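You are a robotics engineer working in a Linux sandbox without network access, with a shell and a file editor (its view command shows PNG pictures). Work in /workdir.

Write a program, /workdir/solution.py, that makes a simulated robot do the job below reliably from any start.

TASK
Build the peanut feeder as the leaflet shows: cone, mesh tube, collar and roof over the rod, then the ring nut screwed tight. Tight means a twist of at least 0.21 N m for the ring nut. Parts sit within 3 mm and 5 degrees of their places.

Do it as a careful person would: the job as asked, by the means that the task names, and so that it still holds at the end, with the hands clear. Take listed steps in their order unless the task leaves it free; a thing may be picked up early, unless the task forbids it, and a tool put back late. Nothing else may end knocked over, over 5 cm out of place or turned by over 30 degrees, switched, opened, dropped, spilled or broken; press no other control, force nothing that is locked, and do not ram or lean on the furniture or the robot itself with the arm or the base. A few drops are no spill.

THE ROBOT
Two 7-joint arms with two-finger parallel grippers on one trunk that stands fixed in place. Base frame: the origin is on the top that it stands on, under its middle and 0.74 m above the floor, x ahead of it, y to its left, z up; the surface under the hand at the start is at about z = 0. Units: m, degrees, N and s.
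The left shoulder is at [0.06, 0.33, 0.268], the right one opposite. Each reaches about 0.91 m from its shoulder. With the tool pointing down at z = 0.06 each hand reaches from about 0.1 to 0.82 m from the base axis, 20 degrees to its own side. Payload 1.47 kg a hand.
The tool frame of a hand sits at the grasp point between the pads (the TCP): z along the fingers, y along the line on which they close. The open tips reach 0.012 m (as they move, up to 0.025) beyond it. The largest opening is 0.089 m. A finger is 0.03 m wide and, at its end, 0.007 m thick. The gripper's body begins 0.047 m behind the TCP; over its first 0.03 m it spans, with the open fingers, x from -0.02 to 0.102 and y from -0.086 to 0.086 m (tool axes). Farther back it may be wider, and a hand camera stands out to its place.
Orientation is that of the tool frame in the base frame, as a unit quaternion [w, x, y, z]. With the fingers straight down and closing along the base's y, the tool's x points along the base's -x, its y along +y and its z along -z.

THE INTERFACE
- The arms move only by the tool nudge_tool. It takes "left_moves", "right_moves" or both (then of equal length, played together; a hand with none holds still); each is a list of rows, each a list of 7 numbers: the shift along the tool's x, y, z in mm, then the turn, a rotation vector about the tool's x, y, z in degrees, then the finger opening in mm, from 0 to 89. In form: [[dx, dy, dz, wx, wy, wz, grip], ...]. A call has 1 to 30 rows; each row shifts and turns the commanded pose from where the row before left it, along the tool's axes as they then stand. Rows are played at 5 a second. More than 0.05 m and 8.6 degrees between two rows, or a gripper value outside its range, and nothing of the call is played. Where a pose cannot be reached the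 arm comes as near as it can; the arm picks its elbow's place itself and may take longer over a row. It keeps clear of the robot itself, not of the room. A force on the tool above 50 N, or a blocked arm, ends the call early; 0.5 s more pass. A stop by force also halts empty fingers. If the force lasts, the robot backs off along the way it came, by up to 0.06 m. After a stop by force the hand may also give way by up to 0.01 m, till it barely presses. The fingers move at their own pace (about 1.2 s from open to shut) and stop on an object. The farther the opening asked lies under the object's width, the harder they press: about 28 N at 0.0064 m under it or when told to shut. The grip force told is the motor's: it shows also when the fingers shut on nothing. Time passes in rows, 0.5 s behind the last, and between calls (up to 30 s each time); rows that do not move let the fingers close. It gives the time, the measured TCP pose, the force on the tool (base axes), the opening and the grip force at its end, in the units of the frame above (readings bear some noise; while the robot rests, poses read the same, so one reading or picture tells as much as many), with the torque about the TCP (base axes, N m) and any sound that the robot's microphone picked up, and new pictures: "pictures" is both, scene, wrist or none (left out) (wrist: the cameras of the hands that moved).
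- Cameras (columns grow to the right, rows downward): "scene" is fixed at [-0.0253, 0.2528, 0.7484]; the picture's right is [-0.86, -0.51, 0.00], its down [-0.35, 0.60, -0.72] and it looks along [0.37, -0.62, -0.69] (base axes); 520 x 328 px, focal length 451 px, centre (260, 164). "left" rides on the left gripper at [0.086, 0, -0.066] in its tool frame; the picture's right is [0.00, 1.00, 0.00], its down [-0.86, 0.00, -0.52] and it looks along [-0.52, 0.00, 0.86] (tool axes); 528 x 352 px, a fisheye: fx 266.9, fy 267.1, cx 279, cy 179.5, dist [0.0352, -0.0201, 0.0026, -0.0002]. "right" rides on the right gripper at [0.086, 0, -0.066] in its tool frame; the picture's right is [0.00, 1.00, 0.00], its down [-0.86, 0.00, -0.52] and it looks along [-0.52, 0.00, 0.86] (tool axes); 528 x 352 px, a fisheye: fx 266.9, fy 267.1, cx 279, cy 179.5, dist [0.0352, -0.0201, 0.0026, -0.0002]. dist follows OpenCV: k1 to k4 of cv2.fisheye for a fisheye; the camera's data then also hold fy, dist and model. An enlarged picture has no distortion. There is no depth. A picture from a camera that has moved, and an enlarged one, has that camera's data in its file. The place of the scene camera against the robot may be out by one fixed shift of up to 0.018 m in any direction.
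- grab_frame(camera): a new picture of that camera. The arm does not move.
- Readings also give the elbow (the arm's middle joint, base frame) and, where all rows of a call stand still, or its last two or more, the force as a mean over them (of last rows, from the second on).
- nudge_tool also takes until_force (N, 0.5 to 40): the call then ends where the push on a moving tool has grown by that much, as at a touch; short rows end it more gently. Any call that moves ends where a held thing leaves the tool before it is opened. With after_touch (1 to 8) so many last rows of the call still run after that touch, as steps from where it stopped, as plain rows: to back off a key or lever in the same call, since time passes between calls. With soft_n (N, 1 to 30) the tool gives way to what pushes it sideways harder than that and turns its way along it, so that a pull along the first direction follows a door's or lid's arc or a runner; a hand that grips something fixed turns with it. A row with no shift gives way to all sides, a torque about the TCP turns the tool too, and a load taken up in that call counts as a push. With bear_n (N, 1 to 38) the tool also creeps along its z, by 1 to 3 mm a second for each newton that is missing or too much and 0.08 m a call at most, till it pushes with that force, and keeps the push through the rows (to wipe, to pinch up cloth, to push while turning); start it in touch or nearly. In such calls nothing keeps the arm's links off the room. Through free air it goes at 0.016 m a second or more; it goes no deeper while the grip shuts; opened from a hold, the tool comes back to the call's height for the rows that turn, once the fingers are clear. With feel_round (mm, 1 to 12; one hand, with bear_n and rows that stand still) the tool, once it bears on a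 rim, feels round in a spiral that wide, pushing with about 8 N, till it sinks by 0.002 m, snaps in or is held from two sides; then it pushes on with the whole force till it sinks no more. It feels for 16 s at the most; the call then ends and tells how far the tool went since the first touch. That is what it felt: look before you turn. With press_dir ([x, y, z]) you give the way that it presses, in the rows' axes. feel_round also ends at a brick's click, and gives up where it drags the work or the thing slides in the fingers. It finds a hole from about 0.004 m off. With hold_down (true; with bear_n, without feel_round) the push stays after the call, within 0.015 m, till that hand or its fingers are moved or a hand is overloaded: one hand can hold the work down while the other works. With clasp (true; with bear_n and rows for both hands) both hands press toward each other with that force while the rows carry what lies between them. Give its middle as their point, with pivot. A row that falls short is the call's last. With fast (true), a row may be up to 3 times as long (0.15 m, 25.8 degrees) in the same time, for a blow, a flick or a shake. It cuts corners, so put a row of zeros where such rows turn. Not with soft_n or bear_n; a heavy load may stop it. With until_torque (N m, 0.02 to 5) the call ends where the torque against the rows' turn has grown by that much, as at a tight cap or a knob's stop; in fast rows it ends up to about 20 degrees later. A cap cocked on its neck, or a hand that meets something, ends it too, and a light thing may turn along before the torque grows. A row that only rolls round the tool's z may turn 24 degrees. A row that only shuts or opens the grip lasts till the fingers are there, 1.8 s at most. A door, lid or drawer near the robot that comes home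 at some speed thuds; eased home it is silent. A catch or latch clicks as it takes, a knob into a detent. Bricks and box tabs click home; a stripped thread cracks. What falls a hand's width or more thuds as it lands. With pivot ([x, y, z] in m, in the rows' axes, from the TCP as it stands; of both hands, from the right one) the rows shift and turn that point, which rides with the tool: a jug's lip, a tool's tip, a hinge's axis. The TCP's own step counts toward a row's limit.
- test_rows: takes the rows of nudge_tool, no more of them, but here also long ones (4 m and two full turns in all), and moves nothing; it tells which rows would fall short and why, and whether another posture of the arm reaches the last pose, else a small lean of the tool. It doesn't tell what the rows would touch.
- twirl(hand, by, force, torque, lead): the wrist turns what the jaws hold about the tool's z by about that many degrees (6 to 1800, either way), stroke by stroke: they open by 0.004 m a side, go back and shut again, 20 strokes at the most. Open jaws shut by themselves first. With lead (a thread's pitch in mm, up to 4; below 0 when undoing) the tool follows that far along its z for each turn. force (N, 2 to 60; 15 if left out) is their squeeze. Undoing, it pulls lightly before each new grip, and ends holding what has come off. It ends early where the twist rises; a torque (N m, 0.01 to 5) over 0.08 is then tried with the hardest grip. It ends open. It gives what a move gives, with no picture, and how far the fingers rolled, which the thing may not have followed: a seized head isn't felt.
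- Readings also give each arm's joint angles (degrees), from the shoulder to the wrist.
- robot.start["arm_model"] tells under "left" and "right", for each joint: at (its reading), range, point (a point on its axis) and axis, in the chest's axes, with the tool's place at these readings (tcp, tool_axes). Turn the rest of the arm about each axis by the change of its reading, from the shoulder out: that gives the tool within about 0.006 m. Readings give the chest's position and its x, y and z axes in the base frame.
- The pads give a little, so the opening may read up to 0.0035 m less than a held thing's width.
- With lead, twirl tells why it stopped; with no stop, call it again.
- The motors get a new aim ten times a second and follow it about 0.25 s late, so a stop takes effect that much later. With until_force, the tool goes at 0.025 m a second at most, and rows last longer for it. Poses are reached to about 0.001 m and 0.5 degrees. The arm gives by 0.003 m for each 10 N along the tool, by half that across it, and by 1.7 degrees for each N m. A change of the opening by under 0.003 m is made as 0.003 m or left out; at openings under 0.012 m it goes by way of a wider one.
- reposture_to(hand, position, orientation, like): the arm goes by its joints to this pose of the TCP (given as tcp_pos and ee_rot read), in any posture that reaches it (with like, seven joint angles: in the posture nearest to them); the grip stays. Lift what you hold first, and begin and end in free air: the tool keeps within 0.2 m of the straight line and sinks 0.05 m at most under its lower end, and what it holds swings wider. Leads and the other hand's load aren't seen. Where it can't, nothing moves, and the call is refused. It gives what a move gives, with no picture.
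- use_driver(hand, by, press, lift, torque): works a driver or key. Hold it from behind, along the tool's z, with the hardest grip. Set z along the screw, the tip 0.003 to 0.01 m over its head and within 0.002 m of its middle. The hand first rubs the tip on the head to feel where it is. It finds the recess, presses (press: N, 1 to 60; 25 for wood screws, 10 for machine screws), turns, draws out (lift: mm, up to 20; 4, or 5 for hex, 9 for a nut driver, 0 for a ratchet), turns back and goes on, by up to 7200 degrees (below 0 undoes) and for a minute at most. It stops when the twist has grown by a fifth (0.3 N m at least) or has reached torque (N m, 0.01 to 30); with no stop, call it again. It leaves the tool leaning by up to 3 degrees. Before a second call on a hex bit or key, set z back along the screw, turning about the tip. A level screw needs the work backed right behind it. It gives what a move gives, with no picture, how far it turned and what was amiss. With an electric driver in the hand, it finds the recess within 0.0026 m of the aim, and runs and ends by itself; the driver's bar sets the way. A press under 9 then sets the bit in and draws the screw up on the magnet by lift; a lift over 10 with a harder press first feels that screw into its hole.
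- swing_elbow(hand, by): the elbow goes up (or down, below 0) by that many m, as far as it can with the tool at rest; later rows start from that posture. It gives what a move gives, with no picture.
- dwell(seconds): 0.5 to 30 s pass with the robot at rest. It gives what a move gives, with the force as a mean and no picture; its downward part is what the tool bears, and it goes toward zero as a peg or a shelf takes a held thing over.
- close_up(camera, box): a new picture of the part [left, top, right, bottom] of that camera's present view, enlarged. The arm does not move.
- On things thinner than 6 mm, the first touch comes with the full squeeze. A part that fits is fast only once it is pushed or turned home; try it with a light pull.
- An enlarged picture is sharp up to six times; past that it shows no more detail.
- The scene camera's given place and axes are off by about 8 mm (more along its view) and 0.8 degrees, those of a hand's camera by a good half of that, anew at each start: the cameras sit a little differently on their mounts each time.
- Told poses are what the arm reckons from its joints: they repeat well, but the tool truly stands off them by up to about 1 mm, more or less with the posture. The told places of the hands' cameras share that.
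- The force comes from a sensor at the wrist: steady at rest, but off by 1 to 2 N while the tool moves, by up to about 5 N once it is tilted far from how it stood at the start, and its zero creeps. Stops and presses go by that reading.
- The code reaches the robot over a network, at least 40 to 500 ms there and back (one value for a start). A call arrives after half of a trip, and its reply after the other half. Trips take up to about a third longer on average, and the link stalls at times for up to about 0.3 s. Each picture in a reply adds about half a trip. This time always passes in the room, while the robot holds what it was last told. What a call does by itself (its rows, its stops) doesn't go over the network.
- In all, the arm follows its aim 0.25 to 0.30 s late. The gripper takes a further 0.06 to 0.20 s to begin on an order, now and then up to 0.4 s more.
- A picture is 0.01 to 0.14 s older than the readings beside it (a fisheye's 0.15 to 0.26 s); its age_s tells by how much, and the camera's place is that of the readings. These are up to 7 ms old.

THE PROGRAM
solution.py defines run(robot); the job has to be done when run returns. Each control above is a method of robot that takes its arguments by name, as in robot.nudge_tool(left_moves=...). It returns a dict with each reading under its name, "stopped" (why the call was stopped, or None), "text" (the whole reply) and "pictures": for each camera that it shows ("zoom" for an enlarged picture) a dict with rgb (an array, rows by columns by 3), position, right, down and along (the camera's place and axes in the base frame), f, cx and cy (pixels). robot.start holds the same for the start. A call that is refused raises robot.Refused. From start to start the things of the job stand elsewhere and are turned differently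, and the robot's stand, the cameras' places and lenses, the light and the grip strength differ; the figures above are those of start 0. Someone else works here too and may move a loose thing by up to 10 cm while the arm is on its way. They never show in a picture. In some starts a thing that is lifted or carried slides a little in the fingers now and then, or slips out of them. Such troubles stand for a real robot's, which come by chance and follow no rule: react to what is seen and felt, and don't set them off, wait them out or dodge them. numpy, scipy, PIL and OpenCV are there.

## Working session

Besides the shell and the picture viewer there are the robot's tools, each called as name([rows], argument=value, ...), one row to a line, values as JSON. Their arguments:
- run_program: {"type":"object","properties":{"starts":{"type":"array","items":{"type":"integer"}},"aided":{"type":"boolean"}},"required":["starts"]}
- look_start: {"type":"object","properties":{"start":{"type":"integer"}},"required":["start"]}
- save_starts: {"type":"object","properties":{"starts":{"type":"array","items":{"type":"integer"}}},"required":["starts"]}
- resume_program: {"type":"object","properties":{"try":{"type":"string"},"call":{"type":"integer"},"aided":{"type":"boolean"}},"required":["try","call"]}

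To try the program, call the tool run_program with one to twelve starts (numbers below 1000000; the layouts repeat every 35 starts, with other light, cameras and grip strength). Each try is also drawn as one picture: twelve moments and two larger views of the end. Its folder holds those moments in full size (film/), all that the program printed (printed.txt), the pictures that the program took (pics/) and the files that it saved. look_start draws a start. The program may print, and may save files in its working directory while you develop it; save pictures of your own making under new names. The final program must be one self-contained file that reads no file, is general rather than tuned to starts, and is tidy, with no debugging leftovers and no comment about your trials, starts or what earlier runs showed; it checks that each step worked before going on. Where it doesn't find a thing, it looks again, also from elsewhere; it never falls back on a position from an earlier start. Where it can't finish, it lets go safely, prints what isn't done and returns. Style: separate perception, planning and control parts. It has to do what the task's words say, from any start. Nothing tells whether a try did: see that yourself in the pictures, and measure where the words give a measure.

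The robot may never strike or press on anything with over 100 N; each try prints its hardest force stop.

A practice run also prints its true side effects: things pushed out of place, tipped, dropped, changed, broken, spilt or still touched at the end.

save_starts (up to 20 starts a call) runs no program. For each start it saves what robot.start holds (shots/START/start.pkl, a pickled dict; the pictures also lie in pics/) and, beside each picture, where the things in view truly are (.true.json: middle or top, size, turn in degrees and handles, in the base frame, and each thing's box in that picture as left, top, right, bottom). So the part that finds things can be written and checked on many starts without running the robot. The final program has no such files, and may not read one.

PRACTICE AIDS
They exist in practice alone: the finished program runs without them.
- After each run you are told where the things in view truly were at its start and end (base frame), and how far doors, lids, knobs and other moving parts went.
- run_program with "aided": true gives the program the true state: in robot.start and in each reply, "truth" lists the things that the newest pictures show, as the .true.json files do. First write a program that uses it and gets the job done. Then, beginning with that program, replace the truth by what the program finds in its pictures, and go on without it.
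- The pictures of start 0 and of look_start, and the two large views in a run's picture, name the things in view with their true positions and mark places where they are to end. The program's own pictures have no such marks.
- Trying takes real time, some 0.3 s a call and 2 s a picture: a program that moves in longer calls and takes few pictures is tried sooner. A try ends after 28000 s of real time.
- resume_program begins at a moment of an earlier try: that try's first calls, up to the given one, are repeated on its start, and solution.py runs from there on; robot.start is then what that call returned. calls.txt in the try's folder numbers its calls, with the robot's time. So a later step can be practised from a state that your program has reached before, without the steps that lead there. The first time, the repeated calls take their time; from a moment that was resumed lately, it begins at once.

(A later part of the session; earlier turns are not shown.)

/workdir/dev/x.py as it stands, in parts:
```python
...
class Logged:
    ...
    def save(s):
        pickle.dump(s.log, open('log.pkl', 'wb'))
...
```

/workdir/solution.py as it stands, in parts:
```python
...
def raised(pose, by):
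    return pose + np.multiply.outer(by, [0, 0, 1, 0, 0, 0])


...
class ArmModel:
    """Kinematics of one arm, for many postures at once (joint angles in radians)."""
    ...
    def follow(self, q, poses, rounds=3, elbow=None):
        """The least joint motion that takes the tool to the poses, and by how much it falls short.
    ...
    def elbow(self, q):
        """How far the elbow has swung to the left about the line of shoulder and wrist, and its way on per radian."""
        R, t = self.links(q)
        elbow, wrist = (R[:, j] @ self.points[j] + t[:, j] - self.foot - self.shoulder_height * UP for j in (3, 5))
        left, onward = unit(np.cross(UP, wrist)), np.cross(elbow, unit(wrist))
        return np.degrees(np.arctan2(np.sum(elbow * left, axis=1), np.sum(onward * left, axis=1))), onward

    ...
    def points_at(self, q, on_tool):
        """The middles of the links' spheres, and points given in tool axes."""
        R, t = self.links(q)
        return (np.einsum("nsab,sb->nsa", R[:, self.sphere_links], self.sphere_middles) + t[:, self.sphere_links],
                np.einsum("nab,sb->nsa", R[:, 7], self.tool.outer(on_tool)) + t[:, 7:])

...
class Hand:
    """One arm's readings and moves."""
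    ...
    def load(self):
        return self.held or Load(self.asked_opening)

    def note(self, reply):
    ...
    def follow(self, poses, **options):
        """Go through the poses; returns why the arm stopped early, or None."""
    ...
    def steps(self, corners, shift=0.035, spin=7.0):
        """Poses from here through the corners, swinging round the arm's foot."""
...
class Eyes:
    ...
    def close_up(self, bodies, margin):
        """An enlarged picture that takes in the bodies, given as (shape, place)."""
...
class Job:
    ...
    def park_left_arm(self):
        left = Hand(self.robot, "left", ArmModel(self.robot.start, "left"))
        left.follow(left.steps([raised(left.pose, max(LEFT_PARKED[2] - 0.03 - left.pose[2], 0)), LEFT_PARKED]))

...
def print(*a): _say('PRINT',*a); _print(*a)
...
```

```bash
cd /workdir && cat > dev/t_block.py <<'E'
import sys,pickle,numpy as np
sys.path.insert(0,'/workdir')
from solution import *
np.set_printoptions(precision=3,suppress=True,linewidth=220)
run,a,b=sys.argv[1],int(sys.argv[2]),int(sys.argv[3])
log=pickle.load(open(f'runs/{run}/log.pkl','rb'))
arm=ArmModel(log[0][2],'right')
for i in range(a,b+1):
    n,kw,r=log[i]
    if 'right_joint angles' not in r or n in('grab_frame','close_up'): continue
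    q=np.radians(r['right_joint angles'])[None]
    links,_=arm.points_at(q,np.zeros((1,3))); l=links[0]
    k=np.argmin(l[:,1]-arm.sphere_radii); k2=np.argmin(l[:,0]-arm.sphere_radii)
    print(i,n[:5],np.degrees(q[0]).round(),'elbow',r['right_elbow'],'ang %.0f'%arm.elbow(q)[0][0],'ymin %.3f link %d at'%(l[k,1]-arm.sphere_radii[k],arm.sphere_links[k]),l[k],'xmin %.3f link %d'%(l[k2,0]-arm.sphere_radii[k2],arm.sphere_links[k2]),l[k2],'BLOCK' if r['stopped'] and 'blocked' in r['stopped'] else '')
E
python3 dev/t_block.py 045_start127 285 320
```

```text
285 repos [-10.   9.  50. 120.   5. 116. -50.] elbow [0.1451, -0.3031, 0.5521] ang -7 ymin -0.413 link 4 at [ 0.199 -0.368  0.542] xmin 0.010 link 1 [ 0.06  -0.33   0.268] 
286 repos [-15.   6.  55. 121.   6. 111. -28.] elbow [0.1297, -0.3039, 0.556] ang -5 ymin -0.414 link 4 at [ 0.184 -0.369  0.549] xmin 0.010 link 1 [ 0.06  -0.33   0.268] 
287 repos [-14.   2.  53. 122.   7. 107.  -6.] elbow [0.1109, -0.2999, 0.5599] ang -2 ymin -0.411 link 4 at [ 0.164 -0.366  0.557] xmin 0.010 link 1 [ 0.06  -0.33   0.268] 
288 repos [-14.  -1.  52. 123.   8. 102.  16.] elbow [0.095, -0.2961, 0.5621] ang 1 ymin -0.408 link 4 at [ 0.148 -0.363  0.563] xmin 0.008 link 3 [ 0.056 -0.329  0.47 ] 
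289 repos [-22.  -5.  60. 124.  10.  96.  39.] elbow [0.078, -0.2881, 0.562] ang 5 ymin -0.401 link 4 at [ 0.129 -0.356  0.569] xmin -0.005 link 3 [ 0.043 -0.323  0.469] 
290 repos [-24.  -8.  61. 125.  10.  91.  61.] elbow [0.063, -0.2809, 0.562] ang 8 ymin -0.394 link 4 at [ 0.113 -0.349  0.573] xmin -0.015 link 3 [ 0.033 -0.318  0.468] 
291 repos [-17. -12.  53. 121.  10.  96.  82.] elbow [0.0429, -0.281, 0.5611] ang 11 ymin -0.395 link 4 at [ 0.091 -0.35   0.576] xmin -0.029 link 3 [ 0.019 -0.318  0.465] 
292 repos [-10. -16.  45. 118.   9. 100. 102.] elbow [0.0209, -0.285, 0.5599] ang 14 ymin -0.400 link 4 at [ 0.066 -0.355  0.577] xmin -0.044 link 3 [ 0.004 -0.32   0.462] 
293 repos [ -5. -20.  38. 115.   8. 104. 122.] elbow [0.0001, -0.292, 0.557] ang 17 ymin -0.409 link 4 at [ 0.043 -0.364  0.575] xmin -0.058 link 3 [-0.01  -0.324  0.457] 
294 repos [  1. -24.  30. 112.   7. 108. 143.] elbow [-0.0198, -0.3049, 0.5539] ang 19 ymin -0.423 link 4 at [ 0.02  -0.378  0.571] xmin -0.071 link 3 [-0.023 -0.332  0.452] 
295 repos [  7. -28.  23. 108.   6. 112. 163.] elbow [-0.0372, -0.322, 0.5489] ang 20 ymin -0.441 link 4 at [ 0.002 -0.396  0.565] xmin -0.085 link 3 [-0.037 -0.322  0.549] 
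298 nudge [  7. -28.  23. 108.   6. 112. 163.] elbow [-0.0362, -0.3209, 0.5501] ang 20 ymin -0.440 link 4 at [ 0.002 -0.395  0.565] xmin -0.084 link 3 [-0.036 -0.321  0.55 ] 
301 repos [  4. -21.  34. 108.   4.  98. 142.] elbow [-0.006, -0.3049, 0.5571] ang 18 ymin -0.417 link 4 at [ 0.043 -0.372  0.574] xmin -0.060 link 3 [-0.012 -0.335  0.457] 
302 repos [  2. -14.  45. 107.   0.  84. 122.] elbow [0.0262, -0.294, 0.562] ang 13 ymin -0.398 link 4 at [ 0.085 -0.353  0.576] xmin -0.036 link 3 [ 0.012 -0.332  0.464] 
303 repos [  0.  -6.  54. 107.  -3.  71. 101.] elbow [0.0579, -0.2869, 0.5629] ang 6 ymin -0.382 link 4 at [ 0.127 -0.337  0.57 ] xmin -0.010 link 3 [ 0.038 -0.33   0.469] 
304 repos [ -2. -24.  47. 120.   4.  77.  81.] elbow [-0.0249, -0.2891, 0.5499] ang 23 ymin -0.393 link 4 at [ 0.03  -0.348  0.576] xmin -0.074 link 3 [-0.026 -0.289  0.55 ] 
305 repos [ -3. -41.  40. 132.  10.  83.  61.] elbow [-0.0998, -0.289, 0.5161] ang 37 ymin -0.402 link 4 at [-0.062 -0.357  0.552] xmin -0.148 link 3 [-0.1   -0.289  0.516] 
306 repos [ -4. -58.  32. 144.  17.  90.  40.] elbow [-0.1619, -0.2891, 0.4618] ang 49 ymin -0.408 link 4 at [-0.143 -0.363  0.5  ] xmin -0.210 link 3 [-0.162 -0.289  0.462] 
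307 repos [ -6. -75.  25. 156.  24.  97.  19.] elbow [-0.208, -0.281, 0.3879] ang 62 ymin -0.404 link 4 at [-0.207 -0.359  0.422] xmin -0.256 link 3 [-0.208 -0.281  0.388] 
309 nudge [-12. -80.  30. 159.  30.  98.  38.] elbow [-0.209, -0.246, 0.3621] ang 71 ymin -0.380 link 1 at [ 0.06  -0.33   0.268] xmin -0.263 link 4 [-0.218 -0.32   0.404] 
310 nudge [-10. -83.  34. 166.  34.  95.  38.] elbow [-0.2169, -0.2531, 0.3461] ang 71 ymin -0.380 link 1 at [ 0.06  -0.33   0.268] xmin -0.268 link 4 [-0.223 -0.323  0.393] 
311 nudge [-10. -83.  34. 166.  34.  95.  38.] elbow [-0.2169, -0.2531, 0.3461] ang 71 ymin -0.380 link 1 at [ 0.06  -0.33   0.268] xmin -0.268 link 4 [-0.223 -0.323  0.393] 
312 nudge [-21. -91.  39. 165.  40. 103.  94.] elbow [-0.203, -0.1939, 0.303] ang 86 ymin -0.380 link 1 at [ 0.06  -0.33   0.268] xmin -0.273 link 4 [-0.228 -0.256  0.356] 
313 nudge [-21. -91.  39. 165.  40. 103.  94.] elbow [-0.203, -0.1939, 0.303] ang 86 ymin -0.380 link 1 at [ 0.06  -0.33   0.268] xmin -0.273 link 4 [-0.228 -0.256  0.356] 
315 nudge [  2. -77.  27. 168.  26.  88.  35.] elbow [-0.215, -0.314, 0.3799] ang 53 ymin -0.435 link 4 at [-0.204 -0.39   0.418] xmin -0.263 link 3 [-0.215 -0.314  0.38 ] BLOCK
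316 nudge [  1. -77.  28. 167.  27.  88.  25.] elbow [-0.2149, -0.3111, 0.3792] ang 54 ymin -0.431 link 4 at [-0.205 -0.386  0.418] xmin -0.263 link 3 [-0.215 -0.311  0.379] BLOCK
317 nudge [ -1. -75.  24. 161.  23.  92.  25.] elbow [-0.211, -0.3049, 0.388] ang 55 ymin -0.428 link 4 at [-0.204 -0.383  0.422] xmin -0.259 link 3 [-0.211 -0.305  0.388] 
318 nudge [ -2.  -5.  29. 111.   6. 108.   5.] elbow [0.0799, -0.3051, 0.5639] ang 3 ymin -0.426 link 4 at [ 0.118 -0.381  0.568] xmin -0.007 link 3 [ 0.041 -0.33   0.469] 
```

```bash
cd /workdir && cat > dev/t_block2.py <<'E'
import sys,pickle,glob,numpy as np
sys.path.insert(0,'/workdir')
from solution import *
import builtins; print=builtins.print
np.set_printoptions(precision=3,suppress=True,linewidth=220)
for run in sys.argv[1:]:
  log=pickle.load(open(f'runs/{run}/log.pkl','rb'))
  arm=ArmModel(log[0][2],'right')
  wall=[l for l in open(f'runs/{run}/dbg.txt') if '] room' in l]
  print(run,wall[-1].strip() if wall else '')
  for i,(n,kw,r) in enumerate(log):
    if not(r.get('stopped') and 'blocked' in r['stopped']): continue
    q=np.radians(r['right_joint angles'])[None]
    links,_=arm.points_at(q,np.zeros((1,3))); l=links[0]
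    k=np.argmin(l[:,1]-arm.sphere_radii)
    print(i,n[:5],np.degrees(q[0]).round(),'elbow',r['right_elbow'],'ymin %.3f link %d at'%(l[k,1]-arm.sphere_radii[k],arm.sphere_links[k]),l[k],r['stopped'][25:90])
E
python3 dev/t_block2.py 045_start127 030_start29 031_start29 034_start22; python3 - <<'E'
import pickle
log=pickle.load(open('/workdir/runs/045_start127/log.pkl','rb'))
print(log[315][2]['text'])
E
ls runs/045_start127/film runs/045_start127/pics | head -60; ls shots | head -50
```

```text
045_start127 [36] room -0.498 0.695 [([0.495, -0.045], 0), ([0.48, 0.495], 4)]
315 nudge [  2. -77.  27. 168.  26.  88.  35.] elbow [-0.215, -0.314, 0.3799] ymin -0.435 link 4 at [-0.204 -0.39   0.418] and): the arm was blocked (forearm on something outside); the com
316 nudge [  1. -77.  28. 167.  27.  88.  25.] elbow [-0.2149, -0.3111, 0.3792] ymin -0.431 link 4 at [-0.205 -0.386  0.418] and): the arm was blocked (forearm on something outside); the com
385 nudge [  1. -77.  28. 168.  27.  88.  23.] elbow [-0.2159, -0.3109, 0.3789] ymin -0.431 link 4 at [-0.205 -0.386  0.418] and): the arm was blocked (forearm on something outside); the com
509 nudge [  1. -78.  28. 168.  27.  88.  24.] elbow [-0.2168, -0.3111, 0.3769] ymin -0.431 link 4 at [-0.206 -0.386  0.416] and): the arm was blocked (forearm on something outside); the com
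535 nudge [  1. -77.  28. 167.  27.  88.  55.] elbow [-0.2159, -0.3119, 0.379] ymin -0.432 link 4 at [-0.205 -0.387  0.418] hand): the arm was blocked (forearm on something outside); the co
567 nudge [  1. -77.  29. 168.  27.  88.  23.] elbow [-0.2159, -0.311, 0.3791] ymin -0.431 link 4 at [-0.205 -0.386  0.419] and): the arm was blocked (forearm on something outside); the com
583 nudge [  3. -72.  20. 157.  19.  94.  27.] elbow [-0.205, -0.325, 0.403] ymin -0.450 link 4 at [-0.192 -0.405  0.431] and): the arm was blocked (forearm on something outside); the com
030_start29 
1 nudge [141. -65. -28. 164. -47. 109. -38.] elbow [0.266, -0.4649, 0.435] ymin -0.513 link 3 at [ 0.266 -0.465  0.435] and): the arm was blocked (upper arm on something outside); the c
031_start29 
1 nudge [111. -41. -44. 142. -25.  97.   9.] elbow [0.152, -0.4709, 0.513] ymin -0.536 link 4 at [ 0.225 -0.491  0.474] and): the arm was blocked (forearm on something outside); the com
034_start22 [36] room -0.493 0.695 [([0.495, -0.045], 0), ([0.48, 0.495], 4)]
360 nudge [ -2. -83.  30. 168.  30.  93. 128.] elbow [-0.2229, -0.292, 0.3511] ymin -0.412 link 4 at [-0.221 -0.367  0.393] and): the arm was blocked (arm near the robot's body); the comman
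361 nudge [ -2. -83.  30. 168.  30.  93. 128.] elbow [-0.224, -0.2931, 0.3512] ymin -0.412 link 4 at [-0.221 -0.367  0.392] and): the arm was blocked (arm near the robot's body); the comman
362 nudge [ -2. -83.  30. 168.  30.  93. 128.] elbow [-0.224, -0.2931, 0.3512] ymin -0.412 link 4 at [-0.221 -0.367  0.392] and): the arm was blocked (arm near the robot's body); the comman
364 nudge [  4. -79.  25. 168.  25.  89. 138.] elbow [-0.219, -0.3278, 0.3701] ymin -0.450 link 4 at [-0.207 -0.405  0.406] and): the arm was blocked (forearm on something outside); the com
365 nudge [  4. -79.  25. 168.  25.  89. 138.] elbow [-0.2191, -0.328, 0.3711] ymin -0.450 link 4 at [-0.207 -0.405  0.406] and): the arm was blocked (forearm on something outside); the com
366 nudge [  4. -79.  25. 168.  25.  89. 138.] elbow [-0.2191, -0.328, 0.3711] ymin -0.450 link 4 at [-0.207 -0.405  0.406] and): the arm was blocked (forearm on something outside); the com
367 nudge [  4. -79.  25. 168.  25.  89. 138.] elbow [-0.2191, -0.328, 0.3711] ymin -0.450 link 4 at [-0.207 -0.405  0.406] and): the arm was blocked (forearm on something outside); the com
368 nudge [  4. -79.  25. 168.  25.  89. 138.] elbow [-0.2191, -0.328, 0.3711] ymin -0.450 link 4 at [-0.207 -0.405  0.406] and): the arm was blocked (forearm on something outside); the com
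369 nudge [  4. -79.  25. 168.  25.  89. 138.] elbow [-0.2191, -0.328, 0.3711] ymin -0.450 link 4 at [-0.207 -0.405  0.406] and): the arm was blocked (forearm on something outside); the com
370 nudge [  4. -79.  25. 168.  25.  89. 138.] elbow [-0.2191, -0.328, 0.3711] ymin -0.450 link 4 at [-0.207 -0.405  0.406] and): the arm was blocked (forearm on something outside); the com
371 nudge [  4. -79.  25. 168.  25.  89. 138.] elbow [-0.2191, -0.328, 0.3711] ymin -0.450 link 4 at [-0.207 -0.405  0.406] and): the arm was blocked (forearm on something outside); the com
372 nudge [  4. -79.  25. 168.  25.  89. 138.] elbow [-0.2191, -0.328, 0.3711] ymin -0.450 link 4 at [-0.207 -0.405  0.406] and): the arm was blocked (forearm on something outside); the com
373 nudge [  4. -79.  25. 168.  25.  89. 138.] elbow [-0.2191, -0.328, 0.3711] ymin -0.450 link 4 at [-0.207 -0.405  0.406] and): the arm was blocked (forearm on something outside); the com
374 nudge [  4. -79.  25. 168.  25.  89. 138.] elbow [-0.2191, -0.328, 0.3711] ymin -0.450 link 4 at [-0.207 -0.405  0.406] and): the arm was blocked (forearm on something outside); the com
375 nudge [  4. -79.  25. 168.  25.  89. 138.] elbow [-0.2191, -0.328, 0.3711] ymin -0.450 link 4 at [-0.207 -0.405  0.406] and): the arm was blocked (forearm on something outside); the com
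376 nudge [  4. -79.  25. 168.  25.  89. 138.] elbow [-0.2191, -0.328, 0.3711] ymin -0.450 link 4 at [-0.207 -0.405  0.406] and): the arm was blocked (forearm on something outside); the com
377 nudge [  4. -79.  25. 169.  25.  89. 138.] elbow [-0.2191, -0.328, 0.3711] ymin -0.450 link 4 at [-0.207 -0.405  0.406] and): the arm was blocked (forearm on something outside); the com
378 nudge [  4. -79.  25. 168.  25.  89. 138.] elbow [-0.2191, -0.328, 0.3711] ymin -0.450 link 4 at [-0.207 -0.405  0.406] and): the arm was blocked (forearm on something outside); the com
379 nudge [  4. -79.  25. 169.  25.  89. 138.] elbow [-0.2191, -0.3279, 0.3698] ymin -0.450 link 4 at [-0.207 -0.405  0.406] and): the arm was blocked (forearm on something outside); the com
380 nudge [  4. -79.  25. 168.  25.  89. 138.] elbow [-0.2191, -0.3279, 0.3698] ymin -0.450 link 4 at [-0.207 -0.405  0.406] and): the arm was blocked (forearm on something outside); the com
381 nudge [  4. -79.  25. 169.  25.  89. 138.] elbow [-0.2191, -0.3279, 0.3698] ymin -0.450 link 4 at [-0.207 -0.405  0.406] and): the arm was blocked (forearm on something outside); the com
382 nudge [  4. -79.  25. 169.  25.  89. 138.] elbow [-0.2191, -0.3279, 0.3698] ymin -0.450 link 4 at [-0.207 -0.405  0.406] and): the arm was blocked (forearm on something outside); the com
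383 nudge [  4. -79.  25. 168.  25.  89. 138.] elbow [-0.2191, -0.3279, 0.3698] ymin -0.450 link 4 at [-0.207 -0.405  0.406] and): the arm was blocked (forearm on something outside); the com
384 nudge [  4. -79.  25. 168.  25.  89. 138.] elbow [-0.2191, -0.3279, 0.3698] ymin -0.450 link 4 at [-0.207 -0.405  0.406] and): the arm was blocked (forearm on something outside); the com
385 nudge [  4. -79.  25. 168.  25.  89. 138.] elbow [-0.2191, -0.3279, 0.3698] ymin -0.450 link 4 at [-0.207 -0.405  0.406] and): the arm was blocked (forearm on something outside); the com
390 nudge [  1. -76.  25. 168.  25.  87. 127.] elbow [-0.214, -0.3109, 0.3831] ymin -0.433 link 4 at [-0.205 -0.388  0.418] and): the arm was blocked (forearm on something outside); the com
391 nudge [  0. -77.  25. 168.  25.  87. 115.] elbow [-0.215, -0.31, 0.381] ymin -0.432 link 4 at [-0.206 -0.387  0.417] and): the arm was blocked (forearm on something outside); the com
408 nudge [  1. -77.  26. 168.  25.  88.  10.] elbow [-0.216, -0.3129, 0.3779] ymin -0.435 link 4 at [-0.206 -0.39   0.414] and): the arm was blocked (forearm on something outside); the com
413 nudge [  1. -77.  26. 168.  25.  88.   7.] elbow [-0.215, -0.313, 0.38] ymin -0.435 link 4 at [-0.205 -0.39   0.416] and): the arm was blocked (forearm on something outside); the com
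418 nudge [  1. -77.  26. 168.  25.  88.  11.] elbow [-0.2151, -0.3131, 0.3801] ymin -0.434 link 4 at [-0.205 -0.389  0.417] and): the arm was blocked (forearm on something outside); the com
423 nudge [  1. -77.  26. 168.  26.  88.  10.] elbow [-0.216, -0.3131, 0.3791] ymin -0.434 link 4 at [-0.206 -0.389  0.415] and): the arm was blocked (forearm on something outside); the com
428 nudge [  1. -77.  26. 168.  25.  88.  13.] elbow [-0.215, -0.3131, 0.3819] ymin -0.434 link 4 at [-0.205 -0.389  0.417] and): the arm was blocked (forearm on something outside); the com
433 nudge [  1. -77.  26. 168.  26.  88.  11.] elbow [-0.216, -0.3098, 0.3781] ymin -0.431 link 4 at [-0.207 -0.386  0.415] and): the arm was blocked (forearm on something outside); the com
438 nudge [  2. -77.  26. 168.  25.  87.  10.] elbow [-0.2161, -0.314, 0.3791] ymin -0.435 link 4 at [-0.205 -0.39   0.416] and): the arm was blocked (forearm on something outside); the com
443 nudge [  1. -77.  26. 168.  25.  87.   7.] elbow [-0.2151, -0.3129, 0.3811] ymin -0.435 link 4 at [-0.205 -0.39   0.417] and): the arm was blocked (forearm on something outside); the com
448 nudge [  1. -78.  26. 168.  26.  88.  11.] elbow [-0.2159, -0.3102, 0.3771] ymin -0.431 link 4 at [-0.207 -0.386  0.414] and): the arm was blocked (forearm on something outside); the com
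458 nudge [  1. -77.  27. 168.  26.  88.  12.] elbow [-0.2162, -0.3101, 0.379] ymin -0.431 link 4 at [-0.206 -0.386  0.416] and): the arm was blocked (forearm on something outside); the com
463 nudge [  1. -78.  27. 169.  26.  88.   8.] elbow [-0.2171, -0.311, 0.3761] ymin -0.432 link 4 at [-0.207 -0.387  0.414] and): the arm was blocked (forearm on something outside); the com
468 nudge [  1. -78.  26. 169.  26.  88.  10.] elbow [-0.2159, -0.31, 0.377] ymin -0.431 link 4 at [-0.207 -0.386  0.414] and): the arm was blocked (forearm on something outside); the com
478 nudge [  1. -77.  27. 168.  26.  88.  12.] elbow [-0.216, -0.3111, 0.3771] ymin -0.432 link 4 at [-0.206 -0.387  0.415] and): the arm was blocked (forearm on something outside); the com
time: 630.7
left_tcp_pos: [0.35, 0.3299, 0.3597]
left_ee_rot: [0.001, -0.172, 0.985, 0.0]
left_contact_force: [0.4, 0.0, -0.3]
left_ft_torque: [0.01, 0.04, -0.02]
left_grip_width: 0.0889
left_finger_force: 0.0
left_joint angles: [13.2, -36.7, -8.7, 127.2, -5.3, 89.1, -154.0]
left_elbow: [-0.0682, 0.3681, 0.5339]
right_tcp_pos: [0.1992, -0.2266, 0.1914]
right_ee_rot: [0.001, 0.971, -0.239, 0.004]
right_contact_force: [0.6, -0.1, 0.4]
right_ft_torque: [0.02, 0.08, 0.0]
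right_grip_width: 0.0399
right_finger_force: 0.1
right_joint angles: [1.7, -76.8, 27.2, 167.5, 26.2, 87.6, 35.1]
right_elbow: [-0.215, -0.314, 0.3799]
right joints allow a turn about the tool's z of: [50.0, -220.0]
the right forearm leant on something, up to 142 N
chest position: [-0.0001, -0.0002, 0.2681]
chest axes: [[1.0, 0.0, 0.0], [0.0, 1.0, 0.0], [0.0, 0.0, 1.0]]
hardest press of base, trunk or arm so far: 129 N
stops so far: 1
stopped in row 4 (right hand): the arm was blocked (forearm on something outside); the commanded pose is now the measured one
runs/045_start127/film:
00_0s.png
01_37s.png
02_94s.png
03_145s.png
04_207s.png
05_301s.png
06_468s.png
07_662s.png
08_825s.png
09_966s.png
10_1198s.png
11_1342s.png

runs/045_start127/pics:
000_left.json
000_left.png
000_right.json
000_right.png
000_scene.json
000_scene.png
004_right.json
004_right.png
005_zoom.json
005_zoom.png
006_zoom.json
006_zoom.png
008_right.json
008_right.png
009_zoom.json
009_zoom.png
023_right.json
023_right.png
024_zoom.json
024_zoom.png
025_zoom.json
025_zoom.png
027_zoom.json
027_zoom.png
028_zoom.json
028_zoom.png
031_zoom.json
031_zoom.png
042_zoom.json
042_zoom.png
044_zoom.json
044_zoom.png
054_right.json
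054_right.png
055_zoom.json
055_zoom.png
066_right.json
066_right.png
069_zoom.json
069_zoom.png
088_right.json
088_right.png
089_zoom.json
089_zoom.png
093_right.json
0
1
10
11
12
13
14
15
16
17
18
19
2
20
21
22
23
24
25
26
27
28
29
3
30
31
32
33
34
4
5
6
7
8
9
```

```bash
cd /workdir && cat > dev/t_lean.py <<'E'
import sys,pickle,glob,re,collections
for f in sorted(sum((glob.glob(f'/workdir/runs/{p}*/log.pkl') for p in sys.argv[1:]),[])):
    try: log=pickle.load(open(f,'rb'))
    except Exception as e: print(f,e); continue
    hard=[l for n,k,r in log for l in r.get('text','').split('\n') if l.startswith('hardest')]
    lean=[(i,l) for i,(n,k,r) in enumerate(log) for l in r.get('text','').split('\n') if 'leant' in l or 'touch' in l and 'stopped' not in l or 'struck' in l or 'brush' in l]
    last={h.split(':')[0]:h.split(':')[1] for h in hard}
    if last or lean: print(f.split('/')[3],last,len(lean),lean[:3])
E
python3 dev/t_lean.py 02 03 04 | cut -c1-420
python3 - <<'E'
import pickle,glob,re,collections
c=collections.Counter()
for f in glob.glob('/workdir/runs/04[15]*/log.pkl')+glob.glob('/workdir/runs/038*/log.pkl'):
    for n,k,r in pickle.load(open(f,'rb')):
        for l in r.get('text','').split('\n'):
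            c[re.sub(r'-?\d+(\.\d+)?(e-?\d+)?','#',l)[:110]]+=1
for k,v in c.most_common(80): print(v,k)
E
```

```text
030_start29 {} 1 [(1, 'the right upper arm leant on something, up to 33 N')]
031_start29 {'hardest press of base, trunk or arm so far': ' 54 N'} 1 [(1, 'the right forearm leant on something, up to 54 N')]
034_start22 {'hardest press of base, trunk or arm so far': ' 92 N'} 44 [(364, 'the right forearm leant on something, up to 41 N'), (365, 'the right forearm leant on something, up to 16 N'), (366, 'the right forearm leant on something, up to 12 N')]
045_start127 {'hardest press of base, trunk or arm so far': ' 129 N'} 8 [(315, 'the right forearm leant on something, up to 142 N'), (316, 'the right forearm leant on something, up to 47 N'), (385, 'the right forearm leant on something, up to 48 N')]
6889 time: #
6889 left_tcp_pos: [#, #, #]
6889 left_ee_rot: [#, #, #, #]
6889 left_contact_force: [#, #, #]
6889 left_ft_torque: [#, #, #]
6889 left_grip_width: #
6889 left_finger_force: #
6889 left_joint angles: [#, #, #, #, #, #, #]
6889 left_elbow: [#, #, #]
6889 right_tcp_pos: [#, #, #]
6889 right_ee_rot: [#, #, #, #]
6889 right_contact_force: [#, #, #]
6889 right_ft_torque: [#, #, #]
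6889 right_grip_width: #
6889 right_finger_force: #
6889 right_joint angles: [#, #, #, #, #, #, #]
6889 right_elbow: [#, #, #]
6889 chest position: [#, #, #]
6889 chest axes: [[#, #, #], [#, #, #], [#, #, #]]
6493 right joints allow a turn about the tool's z of: [#, #]
1397 left_mean force: [#, #, #]
1397 right_mean force: [#, #, #]
1136 # times; it has an f, cx and cy of its own
952 every row is in reach
485 taken
308 hardest press of base, trunk or arm so far: # N
308 stops so far: #
179 stopped in row # (right hand): the force on the tool changed by as much as was asked; the commanded pose now l
26 left joints allow a turn about the tool's z of: [#, #]
26 stopped in row # (right hand): the torque grew by the amount asked; the commanded pose is now the measured one
23 stopped in row # (right hand): the held thing left the tool; the commanded pose is now the measured one
9 heard: thud
8 the right forearm leant on something, up to # N
7 stopped in row # (right hand): the arm was blocked (forearm on something outside); the commanded pose is now t
1 right hand would fall short: row # (row #: the arm would meet the robot's body; short by # m and # degrees; no
```

```bash
cd /workdir && cat > /tmp/probe.py <<'E'
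def run(robot):
    job=Job(robot); job.park_left_arm()
    left=Hand(robot,"left",ArmModel(robot.start,"left"))
    left.note(robot.dwell(seconds=0.5))
    h=job.hand
    h.follow(h.steps([raised(h.pose,0.05)]))
    h.follow(h.steps([np.array([0.33,-0.2,0.36,0,0,0])]))
    for pose in ([0.2,0.1,0.5,60,70,0],[0.15,-0.02,0.55,55,85,0],[0.22,0.0,0.36,55,85,0]):
        pose=np.array(pose,float)
        print(left.follow(left.steps([pose])),left.pose)
        robot.grab_frame(camera='left')
        robot.close_up(camera='left',box=[150,20,450,320])
E
cat src/*.py /tmp/probe.py > solution.py; python3 - <<'E'
import json
for s in (22,29,17,34,27):
    t=json.load(open(f'/workdir/shots/{s}/pics/000_scene.true.json'))
    print(s,[(x['name'],x.get('centre') or x.get('middle')) for x in (t if isinstance(t,list) else t['things'])][:2])
E
for f in runs/0{38,41,45}*/dbg.txt; do echo $f $(grep "\] room" $f | tail -1); done
```

```text
22 [('feeder dish', [0.188, -0.229, 0.079]), ('feeder cone', [0.146, 0.026, 0.017])]
29 [('feeder dish', [0.433, -0.102, 0.079]), ('feeder cone', [0.214, 0.003, 0.017])]
17 [('feeder dish', [0.22, -0.362, 0.079]), ('feeder cone', [0.159, -0.213, 0.017])]
34 [('feeder dish', [0.243, -0.356, 0.079]), ('feeder cone', [0.269, -0.147, 0.017])]
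27 [('feeder dish', [0.277, -0.544, 0.079]), ('feeder cone', [0.054, -0.421, 0.017])]
runs/038_start20/dbg.txt [17] room -0.798 0.745 [([0.505, -0.27], 3), ([0.54, 0.21], 1)]
runs/038_start22/dbg.txt [37] room -0.493 0.695 [([0.5, -0.045], 0), ([0.48, 0.495], 4)]
runs/038_start23/dbg.txt [29] room -0.648 0.695 [([0.495, -0.265], 2), ([0.49, 0.36], 0)]
runs/038_start24/dbg.txt [21] room -0.548 0.745 [([0.54, -0.125], 1), ([0.545, 0.46], 0)]
runs/038_start29/dbg.txt [21] room -0.548 0.74 [([0.535, -0.145], -2), ([0.535, 0.46], 1)]
runs/038_start34/dbg.txt [28] room -0.648 0.69 [([0.465, -0.22], -2), ([0.495, 0.365], 0)]
runs/041_start35/dbg.txt [19] room -0.648 0.74 [([0.525, -0.22], -2), ([0.54, 0.36], 0)]
runs/041_start60/dbg.txt [27] room -0.648 0.74 [([0.545, -0.245], 1), ([0.535, 0.36], 2)]
runs/041_start61/dbg.txt [26] room -0.698 0.745 [([0.54, -0.285], 2), ([0.535, 0.315], 2)]
runs/041_start63/dbg.txt [19] room -0.748 0.745 [([0.535, -0.34], 2), ([0.54, 0.265], 0)]
runs/041_start65/dbg.txt [19] room -0.698 0.645 [([0.435, -0.3], 1), ([0.44, 0.315], 0)]
runs/041_start66/dbg.txt [18] room -0.748 0.74 [([0.495, -0.28], 6), ([0.535, 0.26], 2)]
runs/041_start67/dbg.txt [17] room -0.748 0.745 [([0.545, -0.355], 0), ([0.54, 0.26], 0)]
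runs/041_start68/dbg.txt [21] room -0.648 0.745 [([0.53, -0.31], 4), ([0.545, 0.365], 0)]
runs/045_start105/dbg.txt [20] room -0.648 0.74 [([0.525, -0.22], -3), ([0.54, 0.36], 0)]
runs/045_start107/dbg.txt [21] room -0.698 0.745 [([0.535, -0.375], 0), ([0.545, 0.315], 0)]
runs/045_start110/dbg.txt [18] room -0.748 0.74 [([0.535, -0.29], 2), ([0.535, 0.265], 1)]
runs/045_start113/dbg.txt [20] room -0.748 0.745 [([0.51, -0.325], 4), ([0.54, 0.265], 1)]
runs/045_start117/dbg.txt [26] room -0.548 0.74 [([0.46, -0.165], 4), ([0.535, 0.465], 2)]
runs/045_start119/dbg.txt [19] room -0.648 0.745 [([0.515, -0.23], 2), ([0.54, 0.365], -1)]
runs/045_start122/dbg.txt [30] room -0.648 0.745 [([0.485, -0.22], 3), ([0.54, 0.365], 2)]
runs/045_start124/dbg.txt [21] room -0.648 0.745 [([0.53, -0.305], 4), ([0.545, 0.365], 0)]
runs/045_start127/dbg.txt [36] room -0.498 0.695 [([0.495, -0.045], 0), ([0.48, 0.495], 4)]
runs/045_start132/dbg.txt [18] room -0.848 0.645 [([0.4, -0.395], 5), ([0.435, 0.16], 0)]
runs/045_start134/dbg.txt [25] room -0.548 0.745 [([0.54, -0.145], 0), ([0.54, 0.465], 1)]
runs/045_start139/dbg.txt [30] room -0.648 0.69 [([0.465, -0.22], -2), ([0.49, 0.365], 0)]
```

View /workdir/runs/045_start127/film/07_662s.png

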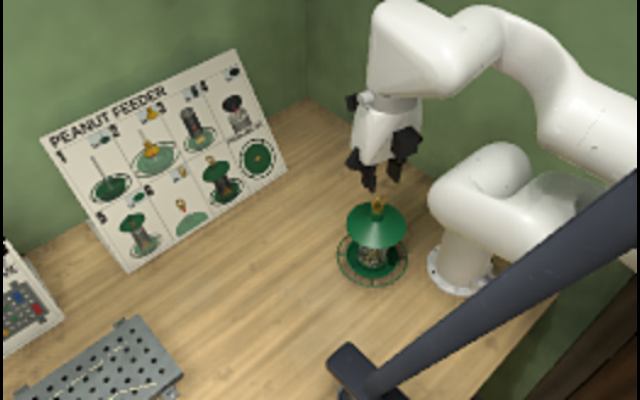

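run_program(starts=[22], aided=true)

```text
start 22: the program ran to its end; ended at 22 s after 13 calls; force stops 0; side effects: none; picture: runs/046_start22/film.png
truly, at the start (base frame, m): feeder dish middle [0.188, -0.229, 0.079], turned 88.0 degrees; feeder cone middle [0.146, 0.026, 0.017], turned 166.0 degrees; mesh tube middle [0.23, -0.018, 0.055], turned 65.0 degrees; tube collar middle [0.42, -0.115, 0.012], turned 1.0 degrees; feeder roof middle [0.386, -0.282, 0.018], turned 1.0 degrees; ring nut middle [0.165, -0.382, 0.007], turned -149.0 degrees; peanut feeder leaflet middle [0.599, -0.05, 0.133], turned -90.0 degrees
truly, at the end (base frame, m): feeder dish middle [0.188, -0.229, 0.079], turned 88.0 degrees; feeder cone middle [0.146, 0.026, 0.017], turned 166.0 degrees; mesh tube middle [0.23, -0.018, 0.055], turned 65.0 degrees; tube collar middle [0.42, -0.115, 0.012], turned 1.0 degrees; feeder roof middle [0.386, -0.282, 0.018], turned 1.0 degrees; ring nut middle [0.165, -0.382, 0.007], turned -149.0 degrees; peanut feeder leaflet middle [0.599, -0.05, 0.133], turned -90.0 degrees
None [ 0.2113      0.1047      0.4952     66.2361592  66.4658013   0.23831109]
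None [1.89900000e-01 4.51000000e-02 5.22500000e-01 6.14507346e+01
 7.49039185e+01 1.05238363e-01]
None [1.89700000e-01 4.44000000e-02 5.22500000e-01 6.14507346e+01
 7.49039185e+01 1.05238363e-01]
```

```bash
cd /workdir && ls runs/046_start22/pics; cat runs/046_start22/calls.txt | cut -c1-200; python3 - <<'E'
from PIL import Image
import glob
fs=sorted(glob.glob('/workdir/runs/046_start22/pics/*.png'))[3:7]
ims=[Image.open(f).convert('RGB') for f in fs]; print([(f[-14:],i.size) for f,i in zip(fs,ims)])
W=Image.new('RGB',(1400,1300))
for k,i in enumerate(ims): W.paste(i.resize((700,int(700*i.size[1]/i.size[0]))),(700*(k%2),650*(k//2)))
W.save('/tmp/door.png')
E
```

```text
000_left.json
000_left.png
000_right.json
000_right.png
000_scene.json
000_scene.png
009_left.json
009_left.png
010_zoom.json
010_zoom.png
012_left.json
012_left.png
013_zoom.json
013_zoom.png
015_left.json
015_left.png
016_zoom.json
016_zoom.png
1 3.8 s nudge_tool
2 5.0 s dwell
3 6.2 s nudge_tool
4 12.2 s nudge_tool
5 17.6 s nudge_tool
6 17.8 s grab_frame
7 18.2 s close_up
8 19.7 s nudge_tool
9 19.9 s grab_frame
10 20.2 s close_up
11 21.4 s nudge_tool
12 21.6 s grab_frame
13 22.0 s close_up
[('s/009_left.png', (528, 352)), ('s/010_zoom.png', (528, 528)), ('s/012_left.png', (528, 352)), ('s/013_zoom.png', (528, 528))]
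```

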